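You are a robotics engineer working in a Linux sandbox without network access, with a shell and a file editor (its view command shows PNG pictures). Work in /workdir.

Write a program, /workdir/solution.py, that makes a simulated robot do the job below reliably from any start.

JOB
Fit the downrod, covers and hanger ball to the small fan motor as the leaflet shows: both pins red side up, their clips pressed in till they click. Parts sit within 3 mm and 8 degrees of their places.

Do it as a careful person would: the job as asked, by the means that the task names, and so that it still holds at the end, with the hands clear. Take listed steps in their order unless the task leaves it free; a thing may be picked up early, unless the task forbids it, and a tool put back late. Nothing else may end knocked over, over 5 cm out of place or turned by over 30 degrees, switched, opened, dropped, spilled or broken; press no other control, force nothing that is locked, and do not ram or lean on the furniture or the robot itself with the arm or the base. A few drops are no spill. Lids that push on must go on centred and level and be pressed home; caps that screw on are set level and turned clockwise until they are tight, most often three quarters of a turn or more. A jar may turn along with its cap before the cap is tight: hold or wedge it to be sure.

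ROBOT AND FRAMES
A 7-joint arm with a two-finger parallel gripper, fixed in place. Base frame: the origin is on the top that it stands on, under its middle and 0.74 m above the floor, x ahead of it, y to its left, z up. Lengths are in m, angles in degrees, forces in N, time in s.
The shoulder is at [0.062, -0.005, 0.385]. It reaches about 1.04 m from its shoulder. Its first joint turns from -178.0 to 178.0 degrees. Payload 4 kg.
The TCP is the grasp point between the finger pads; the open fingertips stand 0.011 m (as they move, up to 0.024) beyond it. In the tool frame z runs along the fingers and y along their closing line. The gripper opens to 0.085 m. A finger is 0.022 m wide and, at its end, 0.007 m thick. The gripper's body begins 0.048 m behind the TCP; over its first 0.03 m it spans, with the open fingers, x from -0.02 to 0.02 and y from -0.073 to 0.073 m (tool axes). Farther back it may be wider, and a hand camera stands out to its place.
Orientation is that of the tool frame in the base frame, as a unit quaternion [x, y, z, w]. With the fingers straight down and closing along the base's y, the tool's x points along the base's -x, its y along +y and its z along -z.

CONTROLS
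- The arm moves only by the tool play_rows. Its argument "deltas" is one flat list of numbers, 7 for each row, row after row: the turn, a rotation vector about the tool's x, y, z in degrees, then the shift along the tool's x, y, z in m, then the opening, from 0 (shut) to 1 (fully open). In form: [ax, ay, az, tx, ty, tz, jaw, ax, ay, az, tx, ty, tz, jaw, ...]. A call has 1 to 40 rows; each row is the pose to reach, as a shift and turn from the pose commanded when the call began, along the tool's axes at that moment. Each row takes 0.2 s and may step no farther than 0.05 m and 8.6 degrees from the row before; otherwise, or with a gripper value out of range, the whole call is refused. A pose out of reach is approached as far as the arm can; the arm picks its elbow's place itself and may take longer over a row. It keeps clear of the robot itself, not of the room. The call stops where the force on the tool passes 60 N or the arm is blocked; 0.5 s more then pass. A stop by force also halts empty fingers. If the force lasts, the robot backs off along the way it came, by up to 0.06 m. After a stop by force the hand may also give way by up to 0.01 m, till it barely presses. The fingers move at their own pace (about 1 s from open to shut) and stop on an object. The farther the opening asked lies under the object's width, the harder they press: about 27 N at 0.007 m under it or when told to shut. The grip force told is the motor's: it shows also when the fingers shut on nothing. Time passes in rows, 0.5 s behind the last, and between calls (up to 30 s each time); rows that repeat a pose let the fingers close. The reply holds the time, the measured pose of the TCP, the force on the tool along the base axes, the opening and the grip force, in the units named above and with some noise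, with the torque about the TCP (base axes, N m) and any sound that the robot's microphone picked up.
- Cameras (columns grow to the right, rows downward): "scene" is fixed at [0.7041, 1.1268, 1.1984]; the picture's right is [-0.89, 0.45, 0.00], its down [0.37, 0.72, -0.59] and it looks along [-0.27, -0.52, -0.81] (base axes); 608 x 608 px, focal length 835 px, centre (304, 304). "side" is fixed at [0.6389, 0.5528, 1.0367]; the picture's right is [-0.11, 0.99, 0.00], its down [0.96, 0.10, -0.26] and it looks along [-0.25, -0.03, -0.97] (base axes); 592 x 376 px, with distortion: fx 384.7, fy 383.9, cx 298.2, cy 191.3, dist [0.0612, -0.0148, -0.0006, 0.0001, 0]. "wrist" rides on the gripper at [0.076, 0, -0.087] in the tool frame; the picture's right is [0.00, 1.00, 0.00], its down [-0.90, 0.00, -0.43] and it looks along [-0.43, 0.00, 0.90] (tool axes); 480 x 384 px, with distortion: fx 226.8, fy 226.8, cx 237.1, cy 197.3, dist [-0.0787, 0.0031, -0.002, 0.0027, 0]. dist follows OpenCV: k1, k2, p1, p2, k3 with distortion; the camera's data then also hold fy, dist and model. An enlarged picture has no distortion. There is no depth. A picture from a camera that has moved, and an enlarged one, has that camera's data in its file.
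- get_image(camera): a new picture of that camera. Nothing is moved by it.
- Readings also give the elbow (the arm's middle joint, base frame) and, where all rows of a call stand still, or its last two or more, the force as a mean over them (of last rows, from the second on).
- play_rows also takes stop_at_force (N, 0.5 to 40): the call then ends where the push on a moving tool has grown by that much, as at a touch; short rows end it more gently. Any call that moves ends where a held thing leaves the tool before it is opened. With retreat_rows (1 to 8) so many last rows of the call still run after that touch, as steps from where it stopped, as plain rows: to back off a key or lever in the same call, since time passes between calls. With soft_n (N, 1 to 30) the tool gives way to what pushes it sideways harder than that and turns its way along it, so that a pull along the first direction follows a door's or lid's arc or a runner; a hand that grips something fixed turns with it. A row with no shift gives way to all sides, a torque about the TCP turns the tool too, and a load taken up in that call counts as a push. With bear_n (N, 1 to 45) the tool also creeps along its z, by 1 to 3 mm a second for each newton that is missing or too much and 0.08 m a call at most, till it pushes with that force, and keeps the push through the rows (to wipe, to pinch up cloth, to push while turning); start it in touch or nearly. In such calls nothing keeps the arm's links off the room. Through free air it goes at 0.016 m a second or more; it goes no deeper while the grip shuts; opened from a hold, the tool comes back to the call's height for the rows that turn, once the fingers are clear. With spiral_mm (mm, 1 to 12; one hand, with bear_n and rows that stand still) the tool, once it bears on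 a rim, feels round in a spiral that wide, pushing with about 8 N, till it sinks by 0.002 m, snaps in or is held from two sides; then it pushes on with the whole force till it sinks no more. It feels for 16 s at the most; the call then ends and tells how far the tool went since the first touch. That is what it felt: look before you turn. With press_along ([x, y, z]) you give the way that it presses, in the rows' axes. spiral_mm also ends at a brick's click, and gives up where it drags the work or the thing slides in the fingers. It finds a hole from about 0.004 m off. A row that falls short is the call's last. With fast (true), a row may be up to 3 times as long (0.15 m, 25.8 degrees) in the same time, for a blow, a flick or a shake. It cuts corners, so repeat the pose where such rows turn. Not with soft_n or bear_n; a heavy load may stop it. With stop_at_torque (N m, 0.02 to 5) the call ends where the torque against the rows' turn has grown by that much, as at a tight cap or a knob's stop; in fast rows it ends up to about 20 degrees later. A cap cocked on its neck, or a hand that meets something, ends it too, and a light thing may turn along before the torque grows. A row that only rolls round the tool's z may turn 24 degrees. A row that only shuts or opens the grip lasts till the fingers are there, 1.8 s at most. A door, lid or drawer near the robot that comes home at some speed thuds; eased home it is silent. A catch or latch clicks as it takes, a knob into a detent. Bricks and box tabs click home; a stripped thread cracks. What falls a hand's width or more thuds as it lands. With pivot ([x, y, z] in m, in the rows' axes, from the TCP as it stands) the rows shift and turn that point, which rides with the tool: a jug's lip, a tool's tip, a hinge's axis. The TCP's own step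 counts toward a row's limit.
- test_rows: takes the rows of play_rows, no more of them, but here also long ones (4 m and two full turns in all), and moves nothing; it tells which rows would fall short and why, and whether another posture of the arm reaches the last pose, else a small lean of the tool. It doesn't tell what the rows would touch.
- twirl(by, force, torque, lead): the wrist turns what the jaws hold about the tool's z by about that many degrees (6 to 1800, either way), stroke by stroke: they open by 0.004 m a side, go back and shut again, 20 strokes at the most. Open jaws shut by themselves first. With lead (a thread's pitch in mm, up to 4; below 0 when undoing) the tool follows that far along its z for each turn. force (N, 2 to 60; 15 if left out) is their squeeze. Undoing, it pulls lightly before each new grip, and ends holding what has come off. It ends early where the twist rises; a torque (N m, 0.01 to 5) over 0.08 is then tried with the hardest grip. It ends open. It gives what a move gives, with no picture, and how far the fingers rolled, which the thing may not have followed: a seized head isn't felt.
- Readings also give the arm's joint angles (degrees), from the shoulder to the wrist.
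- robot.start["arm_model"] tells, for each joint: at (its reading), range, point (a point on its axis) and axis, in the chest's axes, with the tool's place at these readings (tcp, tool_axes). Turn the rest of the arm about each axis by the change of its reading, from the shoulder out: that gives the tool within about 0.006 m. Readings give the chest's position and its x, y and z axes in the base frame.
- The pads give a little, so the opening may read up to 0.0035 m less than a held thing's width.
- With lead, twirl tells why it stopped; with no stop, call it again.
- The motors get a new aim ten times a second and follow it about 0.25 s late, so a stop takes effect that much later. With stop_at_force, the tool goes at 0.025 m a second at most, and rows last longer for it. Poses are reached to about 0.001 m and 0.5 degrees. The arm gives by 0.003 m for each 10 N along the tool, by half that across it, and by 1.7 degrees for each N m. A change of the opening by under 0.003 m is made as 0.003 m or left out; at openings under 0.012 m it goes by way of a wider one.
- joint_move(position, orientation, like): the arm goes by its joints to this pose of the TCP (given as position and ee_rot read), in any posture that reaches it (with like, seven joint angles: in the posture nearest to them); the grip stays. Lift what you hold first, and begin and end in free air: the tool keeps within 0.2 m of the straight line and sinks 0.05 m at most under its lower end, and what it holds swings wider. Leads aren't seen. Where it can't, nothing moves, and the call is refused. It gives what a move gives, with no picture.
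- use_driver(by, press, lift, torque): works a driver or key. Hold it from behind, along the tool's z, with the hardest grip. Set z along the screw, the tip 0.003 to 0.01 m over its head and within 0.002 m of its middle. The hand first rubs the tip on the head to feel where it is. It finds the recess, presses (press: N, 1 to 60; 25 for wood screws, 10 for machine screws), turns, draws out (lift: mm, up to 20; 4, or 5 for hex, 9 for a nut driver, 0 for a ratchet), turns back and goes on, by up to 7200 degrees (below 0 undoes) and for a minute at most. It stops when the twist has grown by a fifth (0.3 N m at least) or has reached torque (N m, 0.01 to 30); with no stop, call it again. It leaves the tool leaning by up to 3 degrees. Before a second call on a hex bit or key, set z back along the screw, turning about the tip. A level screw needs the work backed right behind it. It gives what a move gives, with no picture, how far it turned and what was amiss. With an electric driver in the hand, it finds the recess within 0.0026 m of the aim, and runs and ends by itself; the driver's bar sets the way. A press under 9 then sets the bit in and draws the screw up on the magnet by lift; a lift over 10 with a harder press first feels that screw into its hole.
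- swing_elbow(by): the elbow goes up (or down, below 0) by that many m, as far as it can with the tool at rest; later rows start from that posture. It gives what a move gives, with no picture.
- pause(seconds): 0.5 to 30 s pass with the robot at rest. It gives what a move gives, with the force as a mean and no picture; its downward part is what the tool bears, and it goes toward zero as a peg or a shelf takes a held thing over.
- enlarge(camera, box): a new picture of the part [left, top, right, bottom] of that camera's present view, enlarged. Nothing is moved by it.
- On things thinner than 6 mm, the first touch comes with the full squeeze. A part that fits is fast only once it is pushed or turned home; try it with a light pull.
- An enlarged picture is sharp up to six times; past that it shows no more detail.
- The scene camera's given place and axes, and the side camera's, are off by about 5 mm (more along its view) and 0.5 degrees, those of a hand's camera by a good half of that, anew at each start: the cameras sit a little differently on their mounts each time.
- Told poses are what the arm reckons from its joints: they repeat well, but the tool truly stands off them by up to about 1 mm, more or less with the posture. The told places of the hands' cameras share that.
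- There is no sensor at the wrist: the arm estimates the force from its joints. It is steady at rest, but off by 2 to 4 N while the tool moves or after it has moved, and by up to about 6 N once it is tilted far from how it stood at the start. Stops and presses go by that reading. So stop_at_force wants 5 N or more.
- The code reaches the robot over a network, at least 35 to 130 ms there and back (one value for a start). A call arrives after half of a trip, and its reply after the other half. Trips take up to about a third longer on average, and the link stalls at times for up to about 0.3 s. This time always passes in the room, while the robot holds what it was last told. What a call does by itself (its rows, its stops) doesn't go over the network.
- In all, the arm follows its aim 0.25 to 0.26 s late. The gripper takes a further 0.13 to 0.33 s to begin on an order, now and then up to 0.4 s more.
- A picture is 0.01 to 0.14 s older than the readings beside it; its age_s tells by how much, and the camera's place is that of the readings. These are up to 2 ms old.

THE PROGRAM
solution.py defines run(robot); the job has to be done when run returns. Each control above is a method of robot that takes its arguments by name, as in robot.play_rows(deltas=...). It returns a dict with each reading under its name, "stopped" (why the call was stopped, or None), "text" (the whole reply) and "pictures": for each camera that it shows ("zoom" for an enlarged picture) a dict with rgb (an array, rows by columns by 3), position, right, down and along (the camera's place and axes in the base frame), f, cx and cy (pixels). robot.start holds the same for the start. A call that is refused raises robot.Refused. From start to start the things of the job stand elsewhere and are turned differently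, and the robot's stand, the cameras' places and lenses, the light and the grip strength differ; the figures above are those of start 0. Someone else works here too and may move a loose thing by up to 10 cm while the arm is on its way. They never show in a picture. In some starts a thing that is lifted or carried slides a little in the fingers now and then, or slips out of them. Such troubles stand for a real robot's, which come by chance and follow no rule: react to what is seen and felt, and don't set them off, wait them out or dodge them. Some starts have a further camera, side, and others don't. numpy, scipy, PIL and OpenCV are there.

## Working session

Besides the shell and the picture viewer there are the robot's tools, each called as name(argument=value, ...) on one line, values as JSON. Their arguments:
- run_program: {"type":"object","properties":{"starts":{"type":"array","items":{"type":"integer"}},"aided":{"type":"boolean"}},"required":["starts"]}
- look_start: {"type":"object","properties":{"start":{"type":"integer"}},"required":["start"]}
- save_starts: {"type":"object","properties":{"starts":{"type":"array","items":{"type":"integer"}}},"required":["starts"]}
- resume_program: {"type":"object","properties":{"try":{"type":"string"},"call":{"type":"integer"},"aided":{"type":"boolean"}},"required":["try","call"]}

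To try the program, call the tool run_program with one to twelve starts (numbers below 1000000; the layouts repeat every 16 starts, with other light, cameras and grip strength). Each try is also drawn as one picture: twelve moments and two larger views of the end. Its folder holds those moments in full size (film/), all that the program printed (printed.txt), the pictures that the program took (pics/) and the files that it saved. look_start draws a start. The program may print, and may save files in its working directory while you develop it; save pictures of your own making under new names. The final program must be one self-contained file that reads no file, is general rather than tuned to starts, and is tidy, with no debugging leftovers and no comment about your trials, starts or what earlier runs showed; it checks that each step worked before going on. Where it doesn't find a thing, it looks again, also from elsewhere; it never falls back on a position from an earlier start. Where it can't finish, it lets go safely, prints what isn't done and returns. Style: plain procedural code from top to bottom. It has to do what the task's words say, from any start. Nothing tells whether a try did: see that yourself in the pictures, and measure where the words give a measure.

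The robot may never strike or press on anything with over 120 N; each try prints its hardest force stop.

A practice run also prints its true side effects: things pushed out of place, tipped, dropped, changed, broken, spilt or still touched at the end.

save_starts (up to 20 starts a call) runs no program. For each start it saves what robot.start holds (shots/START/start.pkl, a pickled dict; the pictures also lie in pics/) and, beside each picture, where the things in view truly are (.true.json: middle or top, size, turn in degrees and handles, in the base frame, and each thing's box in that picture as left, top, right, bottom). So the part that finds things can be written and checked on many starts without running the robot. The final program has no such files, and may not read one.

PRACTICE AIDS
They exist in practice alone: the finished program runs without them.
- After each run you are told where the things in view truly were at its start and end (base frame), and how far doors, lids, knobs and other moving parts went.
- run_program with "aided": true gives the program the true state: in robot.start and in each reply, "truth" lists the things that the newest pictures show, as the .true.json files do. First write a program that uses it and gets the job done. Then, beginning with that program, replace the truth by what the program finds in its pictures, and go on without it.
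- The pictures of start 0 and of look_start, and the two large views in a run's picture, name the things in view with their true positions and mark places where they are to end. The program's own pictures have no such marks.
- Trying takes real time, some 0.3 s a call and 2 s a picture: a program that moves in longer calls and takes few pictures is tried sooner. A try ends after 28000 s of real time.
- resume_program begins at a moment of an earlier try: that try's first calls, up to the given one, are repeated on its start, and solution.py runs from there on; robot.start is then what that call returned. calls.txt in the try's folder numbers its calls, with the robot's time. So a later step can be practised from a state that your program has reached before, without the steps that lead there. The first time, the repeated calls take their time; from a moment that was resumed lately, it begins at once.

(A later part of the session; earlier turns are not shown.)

```bash
cd /workdir; cat src/a_head.py src/d_arm.py
```

```text
"""Fits the downrod, pins, clips, covers and hanger ball to the fan motor.

Lengths are in mm, angles in degrees, poses are 4 x 4 matrices in the base frame.
The kit frame has its origin on the table under the motor's axis, x along the
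coupling's cross hole towards the downrod's holder and y towards the leaflet.
Parts are measured by fitting their outlines to the edges in enlarged pictures.
"""
from itertools import islice, product

import cv2
import numpy as np
from scipy.linalg import block_diag
from scipy.spatial.transform import Rotation

X, Y, Z = np.eye(3)
FULL_OPENING = 85.0
BOARD_TOP = 9.0
ROD_HOLDER = (175, 65)
CLIP_BLOCKS = ((-145, -112), (-205, -112))
LOWER_HOLE = 107.0     # height of the coupling's cross hole
BALL_HOLE = 32.0       # height of the ball's cross hole over its foot
SLEEVE = 16.0          # outer radius of the coupling and of the ball's neck
PIN_LENGTH = 43.2      # from the head to the tip
PIN_HOLE = 36.55       # from the head to the hole for the clip
WIRE = 1.4
CLIP_RELEASE = 4.8     # the opening that lets go of a clip beside the rod
OVER_LOOSE_PARTS = 105.0

rig = {}      # the robot, its last reading, the pose last commanded, the cameras' corrections
things = {}   # what has been found, by name


class Trouble(Exception):
    """A step did not work."""


class Impasse(Trouble):
    """Trying the step again would not help."""


# ---------------------------------------------------------------- poses

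def unit(v):
    return v / np.maximum(np.linalg.norm(v, axis=-1, keepdims=True), 1e-9)


def shift(x, y=None, z=None):
    T = np.eye(4)
    T[:3, 3] = x if y is None else (x, y, z)
    return T


def turn(axis, degrees=1.0):
    T = np.eye(4)
    T[:3, :3] = cv2.Rodrigues(np.radians(degrees) * np.asarray(axis, float))[0]
    return T


def inverse(T):
    return np.linalg.inv(T)


def carry(T, points):
    return np.asarray(points, float) @ T[:3, :3].T + T[:3, 3]


def turn_vector(T):
    return Rotation.from_matrix(T[:3, :3]).as_rotvec(degrees=True)


def turned_about(T, point, rotation):
    return shift(point) @ rotation @ shift(-np.asarray(point)) @ T


def angle_between(a, b):
    return float(np.degrees(np.arccos(np.clip(unit(a) @ unit(b), -1, 1))))


def aligning(a, b):
    """The least turn that brings direction a onto b."""
    return turn(unit(np.cross(a, b)), angle_between(a, b))


def heading(v):
    return float(np.degrees(np.arctan2(v[1], v[0])))


def wrapped(degrees, period=360.0):
    return (degrees + period / 2) % period - period / 2


def apart(A, B):
    """Distance and angle between two poses."""
    D = inverse(A) @ B
    return float(np.linalg.norm(D[:3, 3])), float(np.linalg.norm(turn_vector(D)))


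def hand_turn(azimuth, lean=0.0):
    """Fingers down with the camera towards the azimuth; the hand leans that way too, or away if lean < 0."""
    return turn(Z, azimuth) @ turn(Y, lean) @ turn(X, 180)


# ---------------------------------------------------------------- the arm's postures and clearance

def chain(joints):
    """The tool's pose, and each joint's point and axis, at these joint angles."""
    arm, T = rig["arm"], np.eye(4)
    points, axes = [], []
    for point, axis, change in zip(arm["points"], arm["axes"], joints - arm["at"]):
        points.append(carry(T, point))
        axes.append(T[:3, :3] @ axis)
        step = turn(axis, change)
        step[:3, 3] = point - step[:3, :3] @ point
        T = T @ step
    return T @ arm["tool"], np.array(points), np.array(axes)


def beyond_range(joints, margin):
    low, high = rig["arm"]["range"].T
    return joints - np.clip(joints, low + margin, high - margin)


def settle(goal, joints, limits=1.0):
    """Joint angles near the given ones that reach the goal, elbow up and off the joints' ends; None if there are none."""
    for _ in range(40):
        T, points, axes = chain(joints)
        miss = np.r_[T[:3, 3] - goal[:3, 3], 5 * turn_vector(T @ inverse(goal))]
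        over = beyond_range(joints, np.array([25, 3, 25, 6, 25, 10, 25]))
        J = np.vstack([np.radians(np.cross(axes, T[:3, 3] - points)).T, 5 * axes.T,
                       0.02 * np.eye(7)[2], 0.1 * limits * np.diag(over != 0), 0.03 * np.eye(7)])
        step = np.linalg.lstsq(J, -np.r_[miss, 0.02 * joints[2], 0.1 * limits * over, np.zeros(7)], rcond=None)[0]
        joints = joints + step * min(1.0, 20 / (np.abs(step).max() + 1e-9))
        if np.abs(step).max() < 0.3:
            break
    return joints if np.linalg.norm(miss) < 4 and not (limits and beyond_range(joints, 2.5).any()) else None


def stretch(T):
    """How far the wrist is from the shoulder with the tool at T."""
    return float(np.linalg.norm(carry(T, rig["arm"]["wrist"]) - rig["arm"]["points"][1]))


def in_reach(T, spare=6.0):
    return 0.37 * rig["arm"]["span"] < stretch(T) < rig["arm"]["span"] - spare


def postures(goal, near):
    """The postures that reach the goal, the easiest first."""
    if not in_reach(goal, 2.0):
        return []
    outward = heading(carry(goal, rig["arm"]["wrist"]) - rig["arm"]["points"][0])
    plain = settle(goal, np.array([outward, 40, 0, 80, 5, 50, wrapped(heading(goal[:3, 0]) - outward)]), limits=0)
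    if plain is None:
        return []
    found = []
    for seed in (wrapped(plain), wrapped(plain * [1, 1, 1, 1, 1, -1, 1] + [0, 0, 0, 0, 180, 0, 180])):
        others = [seed - 360 * np.sign(seed[k]) * np.eye(7)[k] for k in (4, 6) if abs(seed[k]) > 150]
        found += [q for q in (settle(goal, s) for s in [seed] + others) if q is not None and arm_clearance(q) > 0]
    return sorted(found, key=lambda q: 2 * abs(q[2]) + 0.4 * abs(q[4]) + 0.6 * np.abs(q - near).max())


def kit():
    return things["board"]["T"]


def room_clearance(points):
    """How far points of the kit frame are from the leaflet, the wiring boxes beside the board and the wall."""
    x, y, z = points.T
    leaflet = np.max([np.abs(x) - 265, z - 270, 0.87 * (140 - y) + 0.5 * z], axis=0)
    return np.min([leaflet, np.max([405 - x, 40 - y, z - 45], axis=0), 470 - y], axis=0)


def clearance(points, without=()):
    """The least distance from these points to what stands on the table."""
    if "motor" not in things:
        return float(points[:, 2].min() - 240)
    least = min(room_clearance(carry(inverse(kit()), points)).min(), STAND["distance"](points).min())
    if "table" not in without:
        least = min(least, points[:, 2].min())
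    for name, thing in things.items():
        if name not in without and not thing["held"] and not thing.get("lost"):
            middle, radius = thing["shape"]["bound"]
            near = points[np.linalg.norm(points - carry(thing["T"], middle), axis=1) < radius + max(least, 0)]
            if len(near):
                least = min(least, thing["shape"]["distance"](carry(inverse(thing["T"]), near)).min())
    return float(least)


def links(joints, count):
    """Points along the middle of the upper arm, the forearm and the wrist."""
    T, points, _ = chain(joints)
    corners = [points[1], points[3], points[5], carry(T, [0, 0, -180])]
    return np.vstack([np.linspace(a, b, count) for a, b in zip(corners, corners[1:])])


def arm_clearance(joints):
    return clearance(links(joints, 6)) - 50


def hand_points(width):
    """Points all over the hand and what it holds, in the tool frame."""
    load = [carry(t["T"], t["shape"]["skin"]) for t in things.values() if t["held"]]
    return np.vstack([hand_shape(width)["skin"]] + load)


# ---------------------------------------------------------------- moving

def take_reading(reply):
    T = shift(1000 * np.asarray(reply["position"]))
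    T[:3, :3] = Rotation.from_quat(reply["ee_rot"]).as_matrix()
    rig.update(tool=T, width=1000 * reply["width"], joints=np.array(reply["joint angles"], float),
               force=np.array(reply["force"], float), still=False)
    rig["heard"] = rig.get("heard", "") + str(reply.get("heard") or "")
    return reply


def set_up(robot):
    start, model = robot.start, robot.start["arm_model"]
    things.clear()
    rig.clear()
    take_reading(start)
    chest = shift(1000 * np.asarray(start["chest position"]))
    chest[:3, :3] = np.transpose(start["chest axes"])
    tool = shift(1000 * np.asarray(model["tcp"]))
    tool[:3, :3] = Rotation.from_matrix(np.transpose(model["tool_axes"])).as_matrix()
    tool = chest @ tool
    points = carry(chest, 1000 * np.asarray(model["point"]))
    rig["arm"] = dict(points=points, axes=unit(np.asarray(model["axis"]) @ chest[:3, :3].T), tool=tool,
                      at=np.array(model["at"]), range=np.array(model["range"], float), wrist=carry(inverse(tool), points[5]),
                      span=np.linalg.norm(points[3] - points[1]) + np.linalg.norm(points[5] - points[3]))
    rig["arm"]["range"][1, 0] = -6.0   # farther back the upper arm comes near the pole
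    rig.update(robot=robot, aim=tool.copy(), opening=FULL_OPENING, drift=np.eye(4), still=True,
               cameras=start["pictures"], mount=inverse(tool) @ camera_pose(start["pictures"]["wrist"]),
               lens=dict(wrist=estimate(np.eye(4), [3, 3, 4, 0.3, 0.3, 0.3]),
                         scene=estimate(np.eye(4), [5, 5, 10, 0.5, 0.5, 0.5])))


def held():
    return next((name for name, thing in things.items() if thing["held"]), None)


def check_grip(reply):
    """Notices when the held part is no longer between the fingers."""
    name = held()
    if name and ("left the tool" in str(reply["stopped"]) or rig["width"] < max(0.5, things[name]["gripped"] - 4)):
        things[name].update(T=rig["tool"] @ things[name]["T"], held=False, lost=True)
        raise Trouble(f"the {name} slipped out of the fingers")


def steps_through(poses, pace):
    """Steps of pace mm that lead from the first pose straight through the others."""
    steps = []
    for last, goal in zip(poses, poses[1:]):
        D = inverse(last) @ goal
        count = int(max(np.linalg.norm(D[:3, 3]) / pace, np.linalg.norm(turn_vector(D)) / min(7.0, 2 * pace))) + 1
        steps += [last @ shift(D[:3, 3] * k / count) @ turn(turn_vector(D), k / count) for k in range(1, count + 1)]
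    return steps


def rows_of(poses):
    offsets = [inverse(rig["aim"]) @ T for T in poses]
    return [float(v) for D in offsets for v in (*turn_vector(D), *D[:3, 3] / 1000, rig["opening"] / FULL_OPENING)]


def glide(*goals, pace=25.0, dwell=0, **how):
    """Moves in straight lines through the goals. Returns why the move stopped early, or None."""
    steps = steps_through([rig["aim"], *goals], pace) + [goals[-1]] * dwell
    for first in range(0, len(steps), 40):
        poses = steps[first:first + 40]
        reply = take_reading(rig["robot"].play_rows(deltas=rows_of(poses), **how))
        distance, angle = apart(rig["tool"], poses[-1])
        stopped = reply["stopped"] or ("it fell short" if distance > 20 or angle > 6 else None)
        rig["aim"] = (rig["tool"] if stopped or "bear_n" in how else poses[-1]).copy()
        check_grip(reply)
        if stopped:
            return stopped
    return None


def set_jaws(opening):
    """Orders an opening for the empty hand and waits for the fingers."""
    before, rig["opening"] = rig["width"], opening
    if abs(before - opening) > 1:
        glide(rig["aim"])
    for _ in range(3):
        if opening > before + 2 and abs(rig["width"] - opening) > 1.5:
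            glide(rig["aim"], dwell=2)


def raised(T, height):
    """T lifted by so much, and drawn in or pushed out as far as the arm's reach asks."""
    T = shift(0, 0, height) @ T
    outward = unit((carry(T, rig["arm"]["wrist"]) - rig["arm"]["points"][1]) * [1, 1, 0])
    for _ in range(20 if height else 0):
        if not in_reach(T):
            T = shift(outward * (5 if stretch(T) < 0.6 * rig["arm"]["span"] else -5)) @ T
    return T


def joint_path(first, last, step):
    return np.linspace(first, last, int(np.abs(last - first).max() / step) + 4)


def swing_is_clear(first, last, points):
    """Whether turning all joints evenly from one posture to the other keeps clear and near the straight line."""
    path = joint_path(first, last, 3)
    poses = [chain(q)[0] for q in path]
    track = np.array([T[:3, 3] for T in poses])
    line = np.linspace(track[0], track[-1], 20)
    if np.linalg.norm(track[:, None] - line, axis=2).min(axis=1).max() > 170:
        return False
    if track[:, 2].min() < min(track[0, 2], track[-1, 2]) - 40:
        return False
    if np.ptp(track[:, :2], axis=0).max() > 80 and min(carry(T, points)[:, 2].min() for T in poses) < OVER_LOOSE_PARTS:
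        return False
    arm_room = min(0.0, arm_clearance(first) - 1)
    for T, q in zip(poses, path):
        from_ends = min(sum(apart(T, end)) for end in (poses[0], poses[-1]))
        if clearance(carry(T, points)) < min(18, 8 + from_ends / 5) or arm_clearance(q) < arm_room:
            return False
    return True


def climb(T, joints, level, points):
    """Poses from T up to this level, the hand getting more upright if it has to, and the last posture; None if barred."""
    height = level - T[2, 3]
    if height <= 0:
        return [T], joints
    room, erect = min(3.0, clearance(carry(T, points)) - 0.5), turn_vector(aligning(T[:3, 2], -Z))
    for share in (0, 0.4, 0.8):
        poses = [T, raised(T, min(40.0, 0.4 * height)), raised(turned_about(T, T[:3, 3], turn(erect, share)), height)]
        end = settle_near(poses[-1], joints)
        if end is not None and not beyond_range(end, 2).any() and all(
                clearance(carry(step, points)) > room for step in steps_through(poses, 15)):
            return poses, end
    return None


def routes(goal):
    """Ways to the goal: the poses to rise through, the postures to swing through and the poses to come down through."""
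    points, climbs = hand_points(rig["width"]), {}
    for hops, end, level in product((1, 2, 3), postures(goal, rig["joints"]), (0, *range(130, 431, 30))):
        for T, joints in (rig["aim"], rig["joints"]), (goal, end):
            if (level, *joints) not in climbs:
                climbs[level, *joints] = climb(T, joints, level, points)
        up, down = climbs[level, *rig["joints"]], climbs[level, *end]
        if up and down:
            stops = np.linspace(up[1], down[1], hops + 1)
            if all(swing_is_clear(p, q, points) for p, q in zip(stops, stops[1:])):
                yield up[0][1:], [(chain(q)[0], q) for q in stops[1:-1]] + [(down[0][-1], down[1])], down[0][-2::-1]


def settle_near(goal, joints):
    """The posture in which a short straight move from these joint angles ends."""
    for _ in range(12):
        T, points, axes = chain(joints)
        miss = np.r_[T[:3, 3] - goal[:3, 3], 5 * turn_vector(T @ inverse(goal))]
        J = np.vstack([np.radians(np.cross(axes, T[:3, 3] - points)).T, 5 * axes.T, 0.3 * np.eye(7)])
        step = np.linalg.lstsq(J, -np.r_[miss, np.zeros(7)], rcond=None)[0]
        joints = joints + step * min(1.0, 12 / (np.abs(step).max() + 1e-9))
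    return joints if np.linalg.norm(miss) < 5 else None


def swing(T, joints):
    """Turns the joints to this pose and posture, or follows that path by rows. Returns whether the arm could."""
    robot = rig["robot"]
    try:
        reply = take_reading(robot.joint_move(position=(T[:3, 3] / 1000).tolist(), like=joints.tolist(),
                                              orientation=Rotation.from_matrix(T[:3, :3]).as_quat().tolist()))
        rig["aim"] = T.copy() if apart(rig["tool"], T)[0] < 5 else rig["tool"].copy()
        check_grip(reply)
        stopped = reply["stopped"]
    except robot.Refused:
        poses = [chain(q)[0] for q in joint_path(rig["joints"], joints, 12)[1:-1]] + [T]
        if "fall short" in robot.test_rows(deltas=rows_of(poses))["text"]:
            return False
        stopped = glide(*poses)
    rig["drift"] = np.eye(4)
    if stopped:
        raise Trouble("the arm was stopped on its way")
    return True


def stand_tall():
    """Lifts the hand high and turns it upright. Returns whether that changed anything."""
    points = hand_points(rig["width"])
    up = climb(rig["aim"], rig["joints"], 350, points)
    if up is None:
        return False
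    top = up[0][-1]
    upright = raised(turned_about(top, top[:3, 3], aligning(top[:3, 2], -Z)), 20)
    if sum(apart(upright, rig["aim"])) < 30 or any(clearance(carry(T, points)) < 15 for T in steps_through([top, upright], 15)):
        return False
    glide(*up[0][1:], upright)
    return True


def travel(goal):
    """Goes to the goal over everything that stands on the table; where there is no way, from higher up."""
    for _ in range(5):
        start = rig["aim"]
        for up, hops, down in islice(routes(goal), 8):
            if up:
                glide(*up)
            if all(swing(T, joints) for T, joints in hops):
                if down:
                    glide(*down)
                if apart(goal, rig["tool"])[0] < 6:
                    return
            if rig["aim"] is not start:
                break
        else:
            if not stand_tall():
                break
    raise Trouble("the arm found no clear way")


# ---------------------------------------------------------------- taking pictures

def come_to_rest():
    if not rig["still"]:
        check_grip(take_reading(rig["robot"].pause(seconds=0.6)))
        rig["still"] = True


def snapshot(camera):
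    come_to_rest()
    return make_view(rig["robot"].get_image(camera=camera)["pictures"][camera], camera)


def enlargement(camera, box):
    come_to_rest()
    return rig["robot"].enlarge(camera=camera, box=[int(v) for v in np.round(box)])["pictures"]["zoom"]


def close_up(camera, point, size):
    """An enlarged view that takes in about size mm around a point."""
    come_to_rest()
    whole = rig["cameras"][camera]
    told = rig["tool"] @ rig["mount"] if camera == "wrist" else camera_pose(whole)
    local = carry(inverse(told @ rig["lens"][camera]["T"]), point)
    flat = np.clip(local[:2] / max(local[2], 1.0), -1.3, 1.3)
    bend = whole["dist"][0] if whole.get("dist") is not None else 0.0
    frame = np.array(whole["rgb"].shape[1::-1], float)
    half = frame / 2 * np.clip(size * whole["f"] / max(local[2], 1.0) / frame[1], 1 / 6, 0.9)
    middle = np.clip(whole["f"] * flat * (1 + bend * flat @ flat) + [whole["cx"], whole["cy"]], half, frame - half)
    view = make_view(enlargement(camera, np.r_[middle - half, middle + half]), camera)
    if camera == "wrist":
        rig["tool"] = view["tool"].copy()
    return view


def mosaic():
    """One sharp view of all that the wrist camera sees beyond the fingers, put together from four enlargements."""
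    frame = np.tile(rig["cameras"]["wrist"]["rgb"].shape[1::-1], 2)
    pictures = [enlargement("wrist", frame * [u, v, u + 0.37, v + 0.37]) for u in (0.15, 0.48) for v in (0, 0.33)]
    f = pictures[0]["f"]
    starts = np.array([(-p["cx"] * f / p["f"], -p["cy"] * f / p["f"]) for p in pictures])
    ends = starts + [frame[:2] * f / p["f"] for p in pictures]
    corner = np.sort(starts, axis=0)[1]
    size = tuple((np.sort(ends, axis=0)[-2] - corner).astype(int).tolist())
    total, weights = 0.0, 0.0
    for picture, start in zip(pictures, starts):
        k, rgb = f / picture["f"], np.ascontiguousarray(picture["rgb"])
        into = np.c_[k * np.eye(2), start - corner + (k - 1) / 2]
        ramps = [np.minimum(np.arange(n), np.arange(n)[::-1]).clip(0, 25) ** 2 + 1.0 for n in rgb.shape[:2]]
        weight = cv2.warpAffine(np.outer(*ramps).astype(np.float32), into, size)[..., None] + 1e-6
        total = total + weight * cv2.warpAffine(rgb, into, size, borderMode=cv2.BORDER_REPLICATE)
        weights = weights + weight
    return make_view(dict(pictures[0], rgb=total / weights + 0.5, cx=-corner[0], cy=-corner[1]), "wrist")


def looking_at(point, azimuth, lean, distance):
    """The tool's pose that puts the point in the middle of the wrist picture."""
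    return shift(point) @ hand_turn(azimuth, lean) @ shift(-carry(rig["mount"], [0, 0, distance]))


def can_stand(T, room, width=None, without=()):
    points = carry(T, hand_points(rig["width"] if width is None else width))
    return in_reach(T) and clearance(points, without) > room and bool(postures(T, rig["joints"]))


def look_from(point, azimuth, lean, distance):
    """Brings the wrist camera to look at the point, as nearly from the given side as the arm and the room allow."""
    options = [(abs(a) / 3 + abs(b) + c / 3, a, b, c) for a in range(-180, 180, 15)
               for b in range(-50, 41, 10) for c in (0, 30, 70, 120, 180) if abs(lean + b) <= 56]
    for _, a, b, c in sorted(options):
        T = looking_at(point, azimuth + a, lean + b, distance + c)
        if can_stand(T, 22):
            return travel(T)
    raise Trouble("the camera can't be brought there")
```

```bash
cd /workdir; cat src/e_plan.py src/g_find.py
```

```text
# ---------------------------------------------------------------- choosing grips

def kind(name):
    return name.split()[-1]


def grip(rotation, point, across, depth, width, opening, cost=0.0, skew=0.0):
    """A way to hold a part: the point, in the part's frame, lies so far across the pads and so deep between them.

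    With a skew the hand comes down rolled about the part's x, and the part rolls into line as the jaws shut."""
    T = shift(point) @ rotation @ shift(-across, 0, depth - fingertip(width))
    return dict(T=T, onto=turned_about(T, point, turn(X, skew)), point=np.array(point, float),
                width=width, opening=opening, cost=cost)


def pin_grips():
    """By two faces of the head, the pads ending flush with it; or by the shank, from the side of the tip."""
    ways = []
    for roll, side in product((0, 90, 180, 270), (1, -1)):
        for lean, depth, skew in product((-35, -25, -12, 0, 10, 18, 25, 35, 50), (3, 1.5, 0, -1.5, -3), (0, -14, 14, -26, 26)):
            flush = 11 - (5 - depth * np.sin(np.radians(lean))) / np.cos(np.radians(lean))
            ways.append(grip(turn(X, roll) @ hand_turn(90 - 90 * side, side * lean), (5.5, 0, 0), -side * flush * (lean >= 0),
                             depth, 14 if roll % 180 else 12, 24, abs(lean) / 4 - 4 * depth + 3 * abs(skew), skew))
        for lean, low in product((-35, -45, -55), (-2.5, -1.5)):
            ways.append(grip(turn(X, roll) @ hand_turn(90 - 90 * side, side * lean), carry(turn(X, roll), (-21, 0, low)),
                             -11 * side, 0, 6, 20, 60 + low))
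    return ways


def clip_grips():
    """By the faces of the loop, with a corner of the pads, from the side to which it bulges."""
    ways = []
    for side, lean, y, z in product((1, -1), (0, 12, 25, 32, 40), (-6, -2, 1, 2.5, 3.5, 4.5, 5.5), (27, 29, 31, 32.5, 34)):
        way = grip(hand_turn(90 * side, side * lean), (0, y, z), -11 * side, 0, WIRE, 13)
        across, _, along = carry(inverse(way["T"]), SHAPES["clip"]["lines"][:, :3]).T
        ways.append(dict(way, cost=40 - np.sum((np.abs(across) < 11) & (along < fingertip(WIRE)))))
    return ways


def grips(part):
    """The ways to hold a part, the best first."""
    around, steep = range(0, 360, 15), (-55, -45, -35, 35)
    if part == "rod":
        ways = [grip(hand_turn(a, lean), (0, 0, 136), 0, 12, 21.3, 40, abs(lean) + abs(wrapped(a, 180)) / 3)
                for a in around for lean in (0, -12, -24)]
        ways += [grip(hand_turn(a, lean), (0, 0, 136), 0, 0, 21.3, 40, 90) for a in around for lean in steep]
    elif part == "ball":
        ways = [grip(hand_turn(a, lean), (0, 0, 41), 0, 11, 32, 50, abs(lean)) for a in around for lean in (0, -12, -24)]
        ways += [grip(hand_turn(a, lean), (0, 0, 39), 0, 6, 32, 50, 40 + abs(lean)) for a in around for lean in steep]
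    elif part == "cover":
        ways = [grip(hand_turn(a, lean), (0, 0, 74.5), -4, 8, 36, 56, abs(lean + 42)) for a in around for lean in (-42, -50)]
    elif part == "ring":
        ways = [grip(hand_turn(a, lean), (0, 0, 2), -10.5, 0.5, 58, 76, abs(lean + 44)) for a in around for lean in (-44, -52)]
    elif part == "canopy":
        ways = [grip(turn(Z, a) @ turn(Y, 16) @ hand_turn(side, lean), carry(turn(Z, a), (56.5, 0, 45)), 0, 7, 3.8, 20, abs(lean))
                for a in around for side in (90, 270) for lean in (0, -15)]
    elif part == "clip":
        ways = clip_grips()
    else:
        ways = pin_grips()
    return sorted(ways, key=lambda way: way["cost"])


def rests(part):
    """How a part may be laid down to take it anew: first as it is needed, then in a way that leads to that."""
    if part == "pin":
        return [shift(0, 0, 6.95) @ turn(Y, -7.4), shift(0, 0, 11) @ turn(Y, 90)]
    return [np.eye(4)]


def hand_room(T, width, without):
    return clearance(carry(T, hand_shape(width)["skin"]), without)


def points_down(T):
    return T[2, 2] < -0.45


def awkwardness(T):
    found = postures(T, rig["joints"])
    return min((abs(q[2]) + 0.15 * abs(q[4]) + 0.15 * abs(q[6]) + 2 * max(0, 25 - q[3]) for q in found), default=np.inf)


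def cost_of_taking(name, way, T, margin=0.0):
    """How awkward it is for the open hand to come down on the part at T; infinite if it can't."""
    clear = (points_down(T) and in_reach(T, 6 + 3 * margin) and in_reach(shift(0, 0, 45) @ T, 6 + 3 * margin)
             and min(hand_room(T, w, [name]) for w in (way["width"], way["opening"])) > 1.0 + margin
             and hand_room(T, way["opening"], [name, "board"]) > 2.5 + margin
             and all(hand_room(shift(0, 0, h) @ T, way["opening"], [name]) > 4 + margin for h in (15, 30, 50, 80, 120, 170)))
    return way["cost"] + max(awkwardness(T), awkwardness(shift(0, 0, 45) @ T)) if clear else np.inf


def cheapest(options, cost, tries):
    """The first few options whose cost is finite, as pairs of cost and option, the cheapest first."""
    rated = ((c, option) for option in options if np.isfinite(c := cost(option)))
    return sorted(islice(rated, tries), key=lambda pair: pair[0])


def cost_of_fitting(name, way, goal, known):
    """How awkward it is to bring the part through the goal's poses with this grip; infinite if it can't be done."""
    extra, poses = goal
    tools = [pose @ way["T"] for pose in poses]
    key = tuple(np.round(tools[0].ravel(), 2))
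    if key not in known:
        clear = all(points_down(T) and in_reach(T) and hand_room(T, way["width"], [name]) > 0.6 for T in tools)
        clear = clear and hand_room(tools[0], way["width"] + 3.5, [name]) > -0.7
        known[key] = max(awkwardness(T) for T in tools) if clear else np.inf
    return extra + known[key]


def free_spots(name):
    """Open places on the board, in easy reach, the roomiest first."""
    spots = []
    for x, y in product(range(-320, 321, 20), range(-140, 81, 20)):
        spot = carry(kit(), [x, y, BOARD_TOP])
        room = clearance(spot[None] + [0, 0, 12], [name, "board", "table"])
        far = np.linalg.norm((spot - rig["arm"]["points"][0])[:2]) / rig["arm"]["span"]
        if room > things[name]["shape"]["bound"][1] + 8:
            way_there = np.linalg.norm(spot - things[name]["T"][:3, 3])
            spots.append((min(room, 90) - 300 * max(0, abs(far - 0.72) - 0.1) - 0.05 * way_there, spot))
    apart_spots = []
    for _, spot in sorted(spots, key=lambda pair: -pair[0]):
        if all(np.linalg.norm(spot - other) > 55 for other in apart_spots):
            apart_spots.append(spot)
    return apart_spots


def clears_floor(rest, way):
    T = rest @ way["T"]
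    return points_down(T) and carry(T, hand_shape(way["width"])["skin"])[:, 2].min() > 1.0


def plan_taking(name, goals, relay=True):
    """A grip and the goal that it leads to; or, failing that, a grip and a place to lay the part down first.

    A goal is a cost and a list of poses. Returns None if there is no plan."""
    pose, shape, ways, known = things[name]["T"], things[name]["shape"], grips(kind(name)), {}

    def best_goal(way):
        if "goal" not in way:
            way["goal"] = min(((cost_of_fitting(name, way, goal, known), goal[1]) for goal in goals), key=lambda pair: pair[0])
        return way["goal"]

    def taking(at, rest, tries):
        """The grips that can take the part at a pose and then fit it or, given a rest, lay it down so."""
        def cost(way):
            if not points_down(at @ way["onto"]) or rest is not None and not clears_floor(rest, way):
                return np.inf
            onward = best_goal(way)[0] if rest is None else 0.0
            return onward + cost_of_taking(name, way, at @ way["onto"]) if np.isfinite(onward) else np.inf
        return cheapest(ways, cost, tries)

    for _, way in taking(pose, None, 24):
        return way, best_goal(way)[1], None
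    if not relay or not any(np.isfinite(best_goal(way)[0]) for way in ways):
        return None
    lying = rests(kind(name)) + [shift(0, 0, -carry(pose, shape["skin"])[:, 2].min()) @ pose]
    for rest, next_rest in zip(lying, [None] + lying):
        firsts = taking(pose, rest, 40)
        for spot in free_spots(name)[:8] if firsts else []:
            plans = []
            for yaw in range(0, 360, 20):
                place = turn(Z, yaw) @ rest
                place = shift(spot - carry(place, shape["bound"][0]) * [1, 1, 0]) @ place
                for cost, (first, way) in cheapest(firsts, lambda f: cost_of_taking(name, f[1], place @ f[1]["T"]), 1):
                    plans += [(first + cost + onward, way, place) for onward, _ in taking(place, next_rest, 1)]
            if plans:
                _, way, place = min(plans, key=lambda plan: plan[0])
                return way, None, place
    return None


# ---------------------------------------------------------------- measuring parts

def tool_now():
    return rig["tool"] @ rig["drift"]


def pose_of(name):
    return tool_now() @ things[name]["T"] if things[name]["held"] else things[name]["T"]


def middle_of(name):
    return carry(pose_of(name), things[name]["shape"]["bound"][0])


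def bystanders(but=None):
    """What may stand between a camera and a part."""
    return [thing for name, thing in things.items() if name != but and not thing.get("lost")]


def both_cameras(point, size):
    wrist, scene = close_up("wrist", point, size), close_up("scene", point, size)
    scene["drift"] = wrist["drift"]
    return [wrist, scene]


def frame_size(shape):
    return 2.3 * shape["bound"][1] + 20


def doubt_resting(body, spread):
    """Doubts a pose along and about the base's axes through the middle of the part."""
    return doubt(body, spread, inverse(body["T"]) @ shift(carry(body["T"], body["shape"]["bound"][0])))


def agreement(found):
    """The share of an outline that lies on edges, over several views, each counted by how much of it it shows.

    A view that agrees counts for more than one that doesn't, since something unknown may stand in that one's way."""
    weights = np.minimum(found[:, 1], 0.3) * (0.3 + found[:, 0])
    return float(found[:, 0] @ weights / max(weights.sum(), 0.15))


def best_fit(views, bodies, unknowns, others, searches):
    """Fits the bodies to the views, with ever wider searches while one of them sits badly. Returns their agreements."""
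    start, best = [u["T"] for u in unknowns], None
    for search in searches:
        for u, T in zip(unknowns, start):
            u["T"] = T
        found = fit([(view, body) for body in bodies for view in views], unknowns, search, others)
        quality = [agreement(rows) for rows in found.reshape(len(bodies), len(views), 2)]
        if best is None or sum(quality) > sum(best[0]) + 0.03:
            best = quality, [(u["T"], u["scatter"]) for u in unknowns]
        if min(best[0]) > 0.75:
            break
    for u, (T, scatter) in zip(unknowns, best[1]):
        u.update(T=T, scatter=scatter)
    return best[0]


def observe(point, size, free, fixed=()):
    """Looks at a point and refits the free things, and the arm's drift by the fixed ones.

    Returns whether the first of the free things is borne out by the pictures; if not, nothing is changed."""
    views = both_cameras(point, size)
    unknowns = [things[name] for name in free] + [views[0]["drift"], rig["lens"]["scene"]]
    before = [u["T"] for u in unknowns]
    seen = best_fit(views, [things[name] for name in (*free, *fixed)], unknowns, bystanders(), (0, 4, 12))[0] > 0.55
    for u, T in zip(unknowns, before):
        u["T"] = u["T"] if seen else T
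    rig["drift"] = views[0]["drift"]["T"]
    return seen


# ---------------------------------------------------------------- finding the parts

def attitudes(part):
    """How a part may rest on a level top, and by what it may be turned about the vertical."""
    if part == "pin":
        return [shift(16, 0, 6.9) @ turn(Y, -6.5) @ turn(X, roll) for roll in (0, 90)], range(0, 360, 10)
    return [np.eye(4)], range(0, 180, 15) if part in ("ball", "clip") else (0,)


def scan(view, part, spots, reach):
    """Slides the part's outline over the picture, up to reach mm from each spot. Returns poses, the likeliest first."""
    shape, eye, found = SHAPES[part], eye_pose(view)[:3, 3], []
    rests, yaws = attitudes(part)
    for spot, rest, yaw in product(spots, rests, yaws):
        body = dict(T=shift(spot) @ turn(Z, yaw) @ rest, shape=shape, held=False)
        points, tangents = edges_from(shape, carry(inverse(body["T"]), eye))
        chosen = np.linspace(0, len(points) - 1, 130).astype(int)
        chosen = chosen[~hidden(carry(body["T"], points[chosen]), eye, shape, body["T"])]
        steps = int(reach * pixels_per_mm(view, body))
        scores = shift_scores(view, *pixels_and_normals(view, body, points[chosen], tangents[chosen]), steps)
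        for colour, probes in patches(part, body["T"], eye):
            scores *= 0.4 + 0.6 * slide([colour_maps(view)[colour]] * len(probes), project(view, probes), steps)
        _, score, _, jump = cv2.minMaxLoc(scores)
        middle = carry(body["T"], shape["bound"][0])
        found.append((score, shift(on_plane(view, project(view, middle) + jump - steps, middle[2]) - middle) @ body["T"]))
    return sorted(found, key=lambda pair: -pair[0])


def sweep(view, part):
    """Scans all of the board and the table round it that the view shows."""
    height = np.ptp(carry(attitudes(part)[0][0], SHAPES[part]["skin"])[:, 2])
    pitch = np.clip(2600 / height, 25, 130)
    spots = [(x, y, BOARD_TOP) for x in np.arange(-450, 450, pitch) + pitch / 2 for y in np.arange(-225, 165, pitch) + pitch / 2]
    spots = carry(kit(), spots)
    return scan(view, part, spots[in_picture(view, project(view, spots), -pitch / 3)], 0.6 * pitch)


def floor_gap(T, shape):
    """How far a part at T is above the board and the table."""
    x, y, z = carry(inverse(kit()) @ T, shape["skin"]).T
    return np.min(z - BOARD_TOP * (SHAPES["board"]["distance"](np.c_[x, y, 0 * z + 1]) < 0))


def variants(part, T, eye):
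    """The ways in which a part seen at about T may lie, each with the spread of its tilt."""
    shape = SHAPES[part]
    middle = carry(T, shape["bound"][0])
    if part in ("rod", "clip") and T[2, 2] > 0.9:
        return [(T, 2.0)]
    edge = np.abs(carry(inverse(kit()), middle)[:2] - SHAPES["board"]["bound"][0][:2]) - [360, 160]
    astride = abs(edge.max()) < shape["bound"][1]
    level = turn(Z, heading(T[:3, 0]))
    if part == "pin":
        turns = [level @ turn(Y, pitch) @ turn(X, roll)
                 for pitch in ((-6.5, -18, 6, 18) if astride else (-6.5,)) for roll in (0, 90, 180, 270)]
    else:
        turns = [turn(kit()[:3, 1 - np.argmax(edge)], tilt) @ level for tilt in ((0, 12, -12) if astride else (0,))]
    poses = []
    for R in turns:
        pose = shift(middle) @ R @ shift(-shape["bound"][0])
        for _ in range(2):
            pose = shift((middle - eye) * floor_gap(pose, shape) / (eye[2] - middle[2])) @ pose
        poses.append((pose, 6.0 if astride else 1.5))
    return poses


def tint(views, part, T, others):
    """How well the colours at a part's place match its own, in the views that show them."""
    matches = {}
    for view in views:
        for colour, probes in patches(part, T, eye_pose(view)[:3, 3]):
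            probes = probes[in_sight(view, probes, others)]
            if len(probes):
                matches.setdefault(colour, []).append(sample(colour_maps(view)[colour], project(view, probes)[None]).mean())
    return float(np.mean([np.mean(values) for values in matches.values()] or [1.0]))


def is_vacant(name, T):
    """Whether nothing else is known to be where this part would be."""
    return clearance(carry(T, SHAPES[kind(name)]["bound"][0])[None], [name, "board", "table", "holders"]) > 2


def recognise(name, T):
    """Looks closely at where a part may be and tries each way that it may lie there. Returns whether it is there."""
    part, shape = kind(name), SHAPES[kind(name)]
    views = both_cameras(carry(T, shape["bound"][0]), frame_size(shape))
    others, rated = bystanders(name), []
    for pose, tilt in variants(part, T, eye_pose(views[0])[:3, 3]):
        body = doubt_resting(dict(T=pose, shape=shape, held=False), [3, 3, 2, tilt, tilt, 8])
        views[0]["drift"]["T"] = rig["drift"]
        edges = best_fit(views, [body], [body, views[0]["drift"]], others, (0, 6))[0]
        rated.append((edges * (0.4 + 0.6 * tint(views, part, body["T"], others)), body))
    quality, body = max(rated, key=lambda pair: pair[0])
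    if quality < (0.78 if part == "clip" else 0.55) or not is_vacant(name, body["T"]):
        return False
    things[name] = body
    return True


def in_holder(name):
    """The pose that a part has in the kit's holder for it."""
    x, y = CLIP_BLOCKS[name == "upper clip"]
    return kit() @ (shift(*ROD_HOLDER, BOARD_TOP) @ turn(Z, 25) if name == "rod" else shift(x, y - 2.4, 13.7))


def search(names, near=()):
    """Looks down on the table from one place after another, first over the given points, till the parts are found."""
    missing = list(names)
    lookouts = [carry(inverse(kit()), point)[:2] for point in near]
    for x, y in lookouts + [(230, -50), (-230, -50), (0, -130), (330, -150), (-330, -150), (150, 60), (-150, 60)]:
        over(x, y)
        view, swept = mosaic(), {}
        for name in list(missing):
            part, tried = kind(name), []
            if part not in swept:
                swept[part] = [T for score, T in sweep(view, part) if score > 0.25]
            for T in ([in_holder(name)] if part in ("rod", "clip") else []) + swept[part]:
                middle = carry(T, SHAPES[part]["bound"][0])
                new = all(np.linalg.norm(middle - other) > 15 for other in tried)
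                if len(tried) < 4 and new and is_vacant(name, T) and len(in_sight(view, middle[None], bystanders(name))):
                    tried.append(middle)
                    if recognise(name, T):
                        missing.remove(name)
                        break
        if not missing:
            return
    raise Impasse("not found: " + ", ".join(missing))
```

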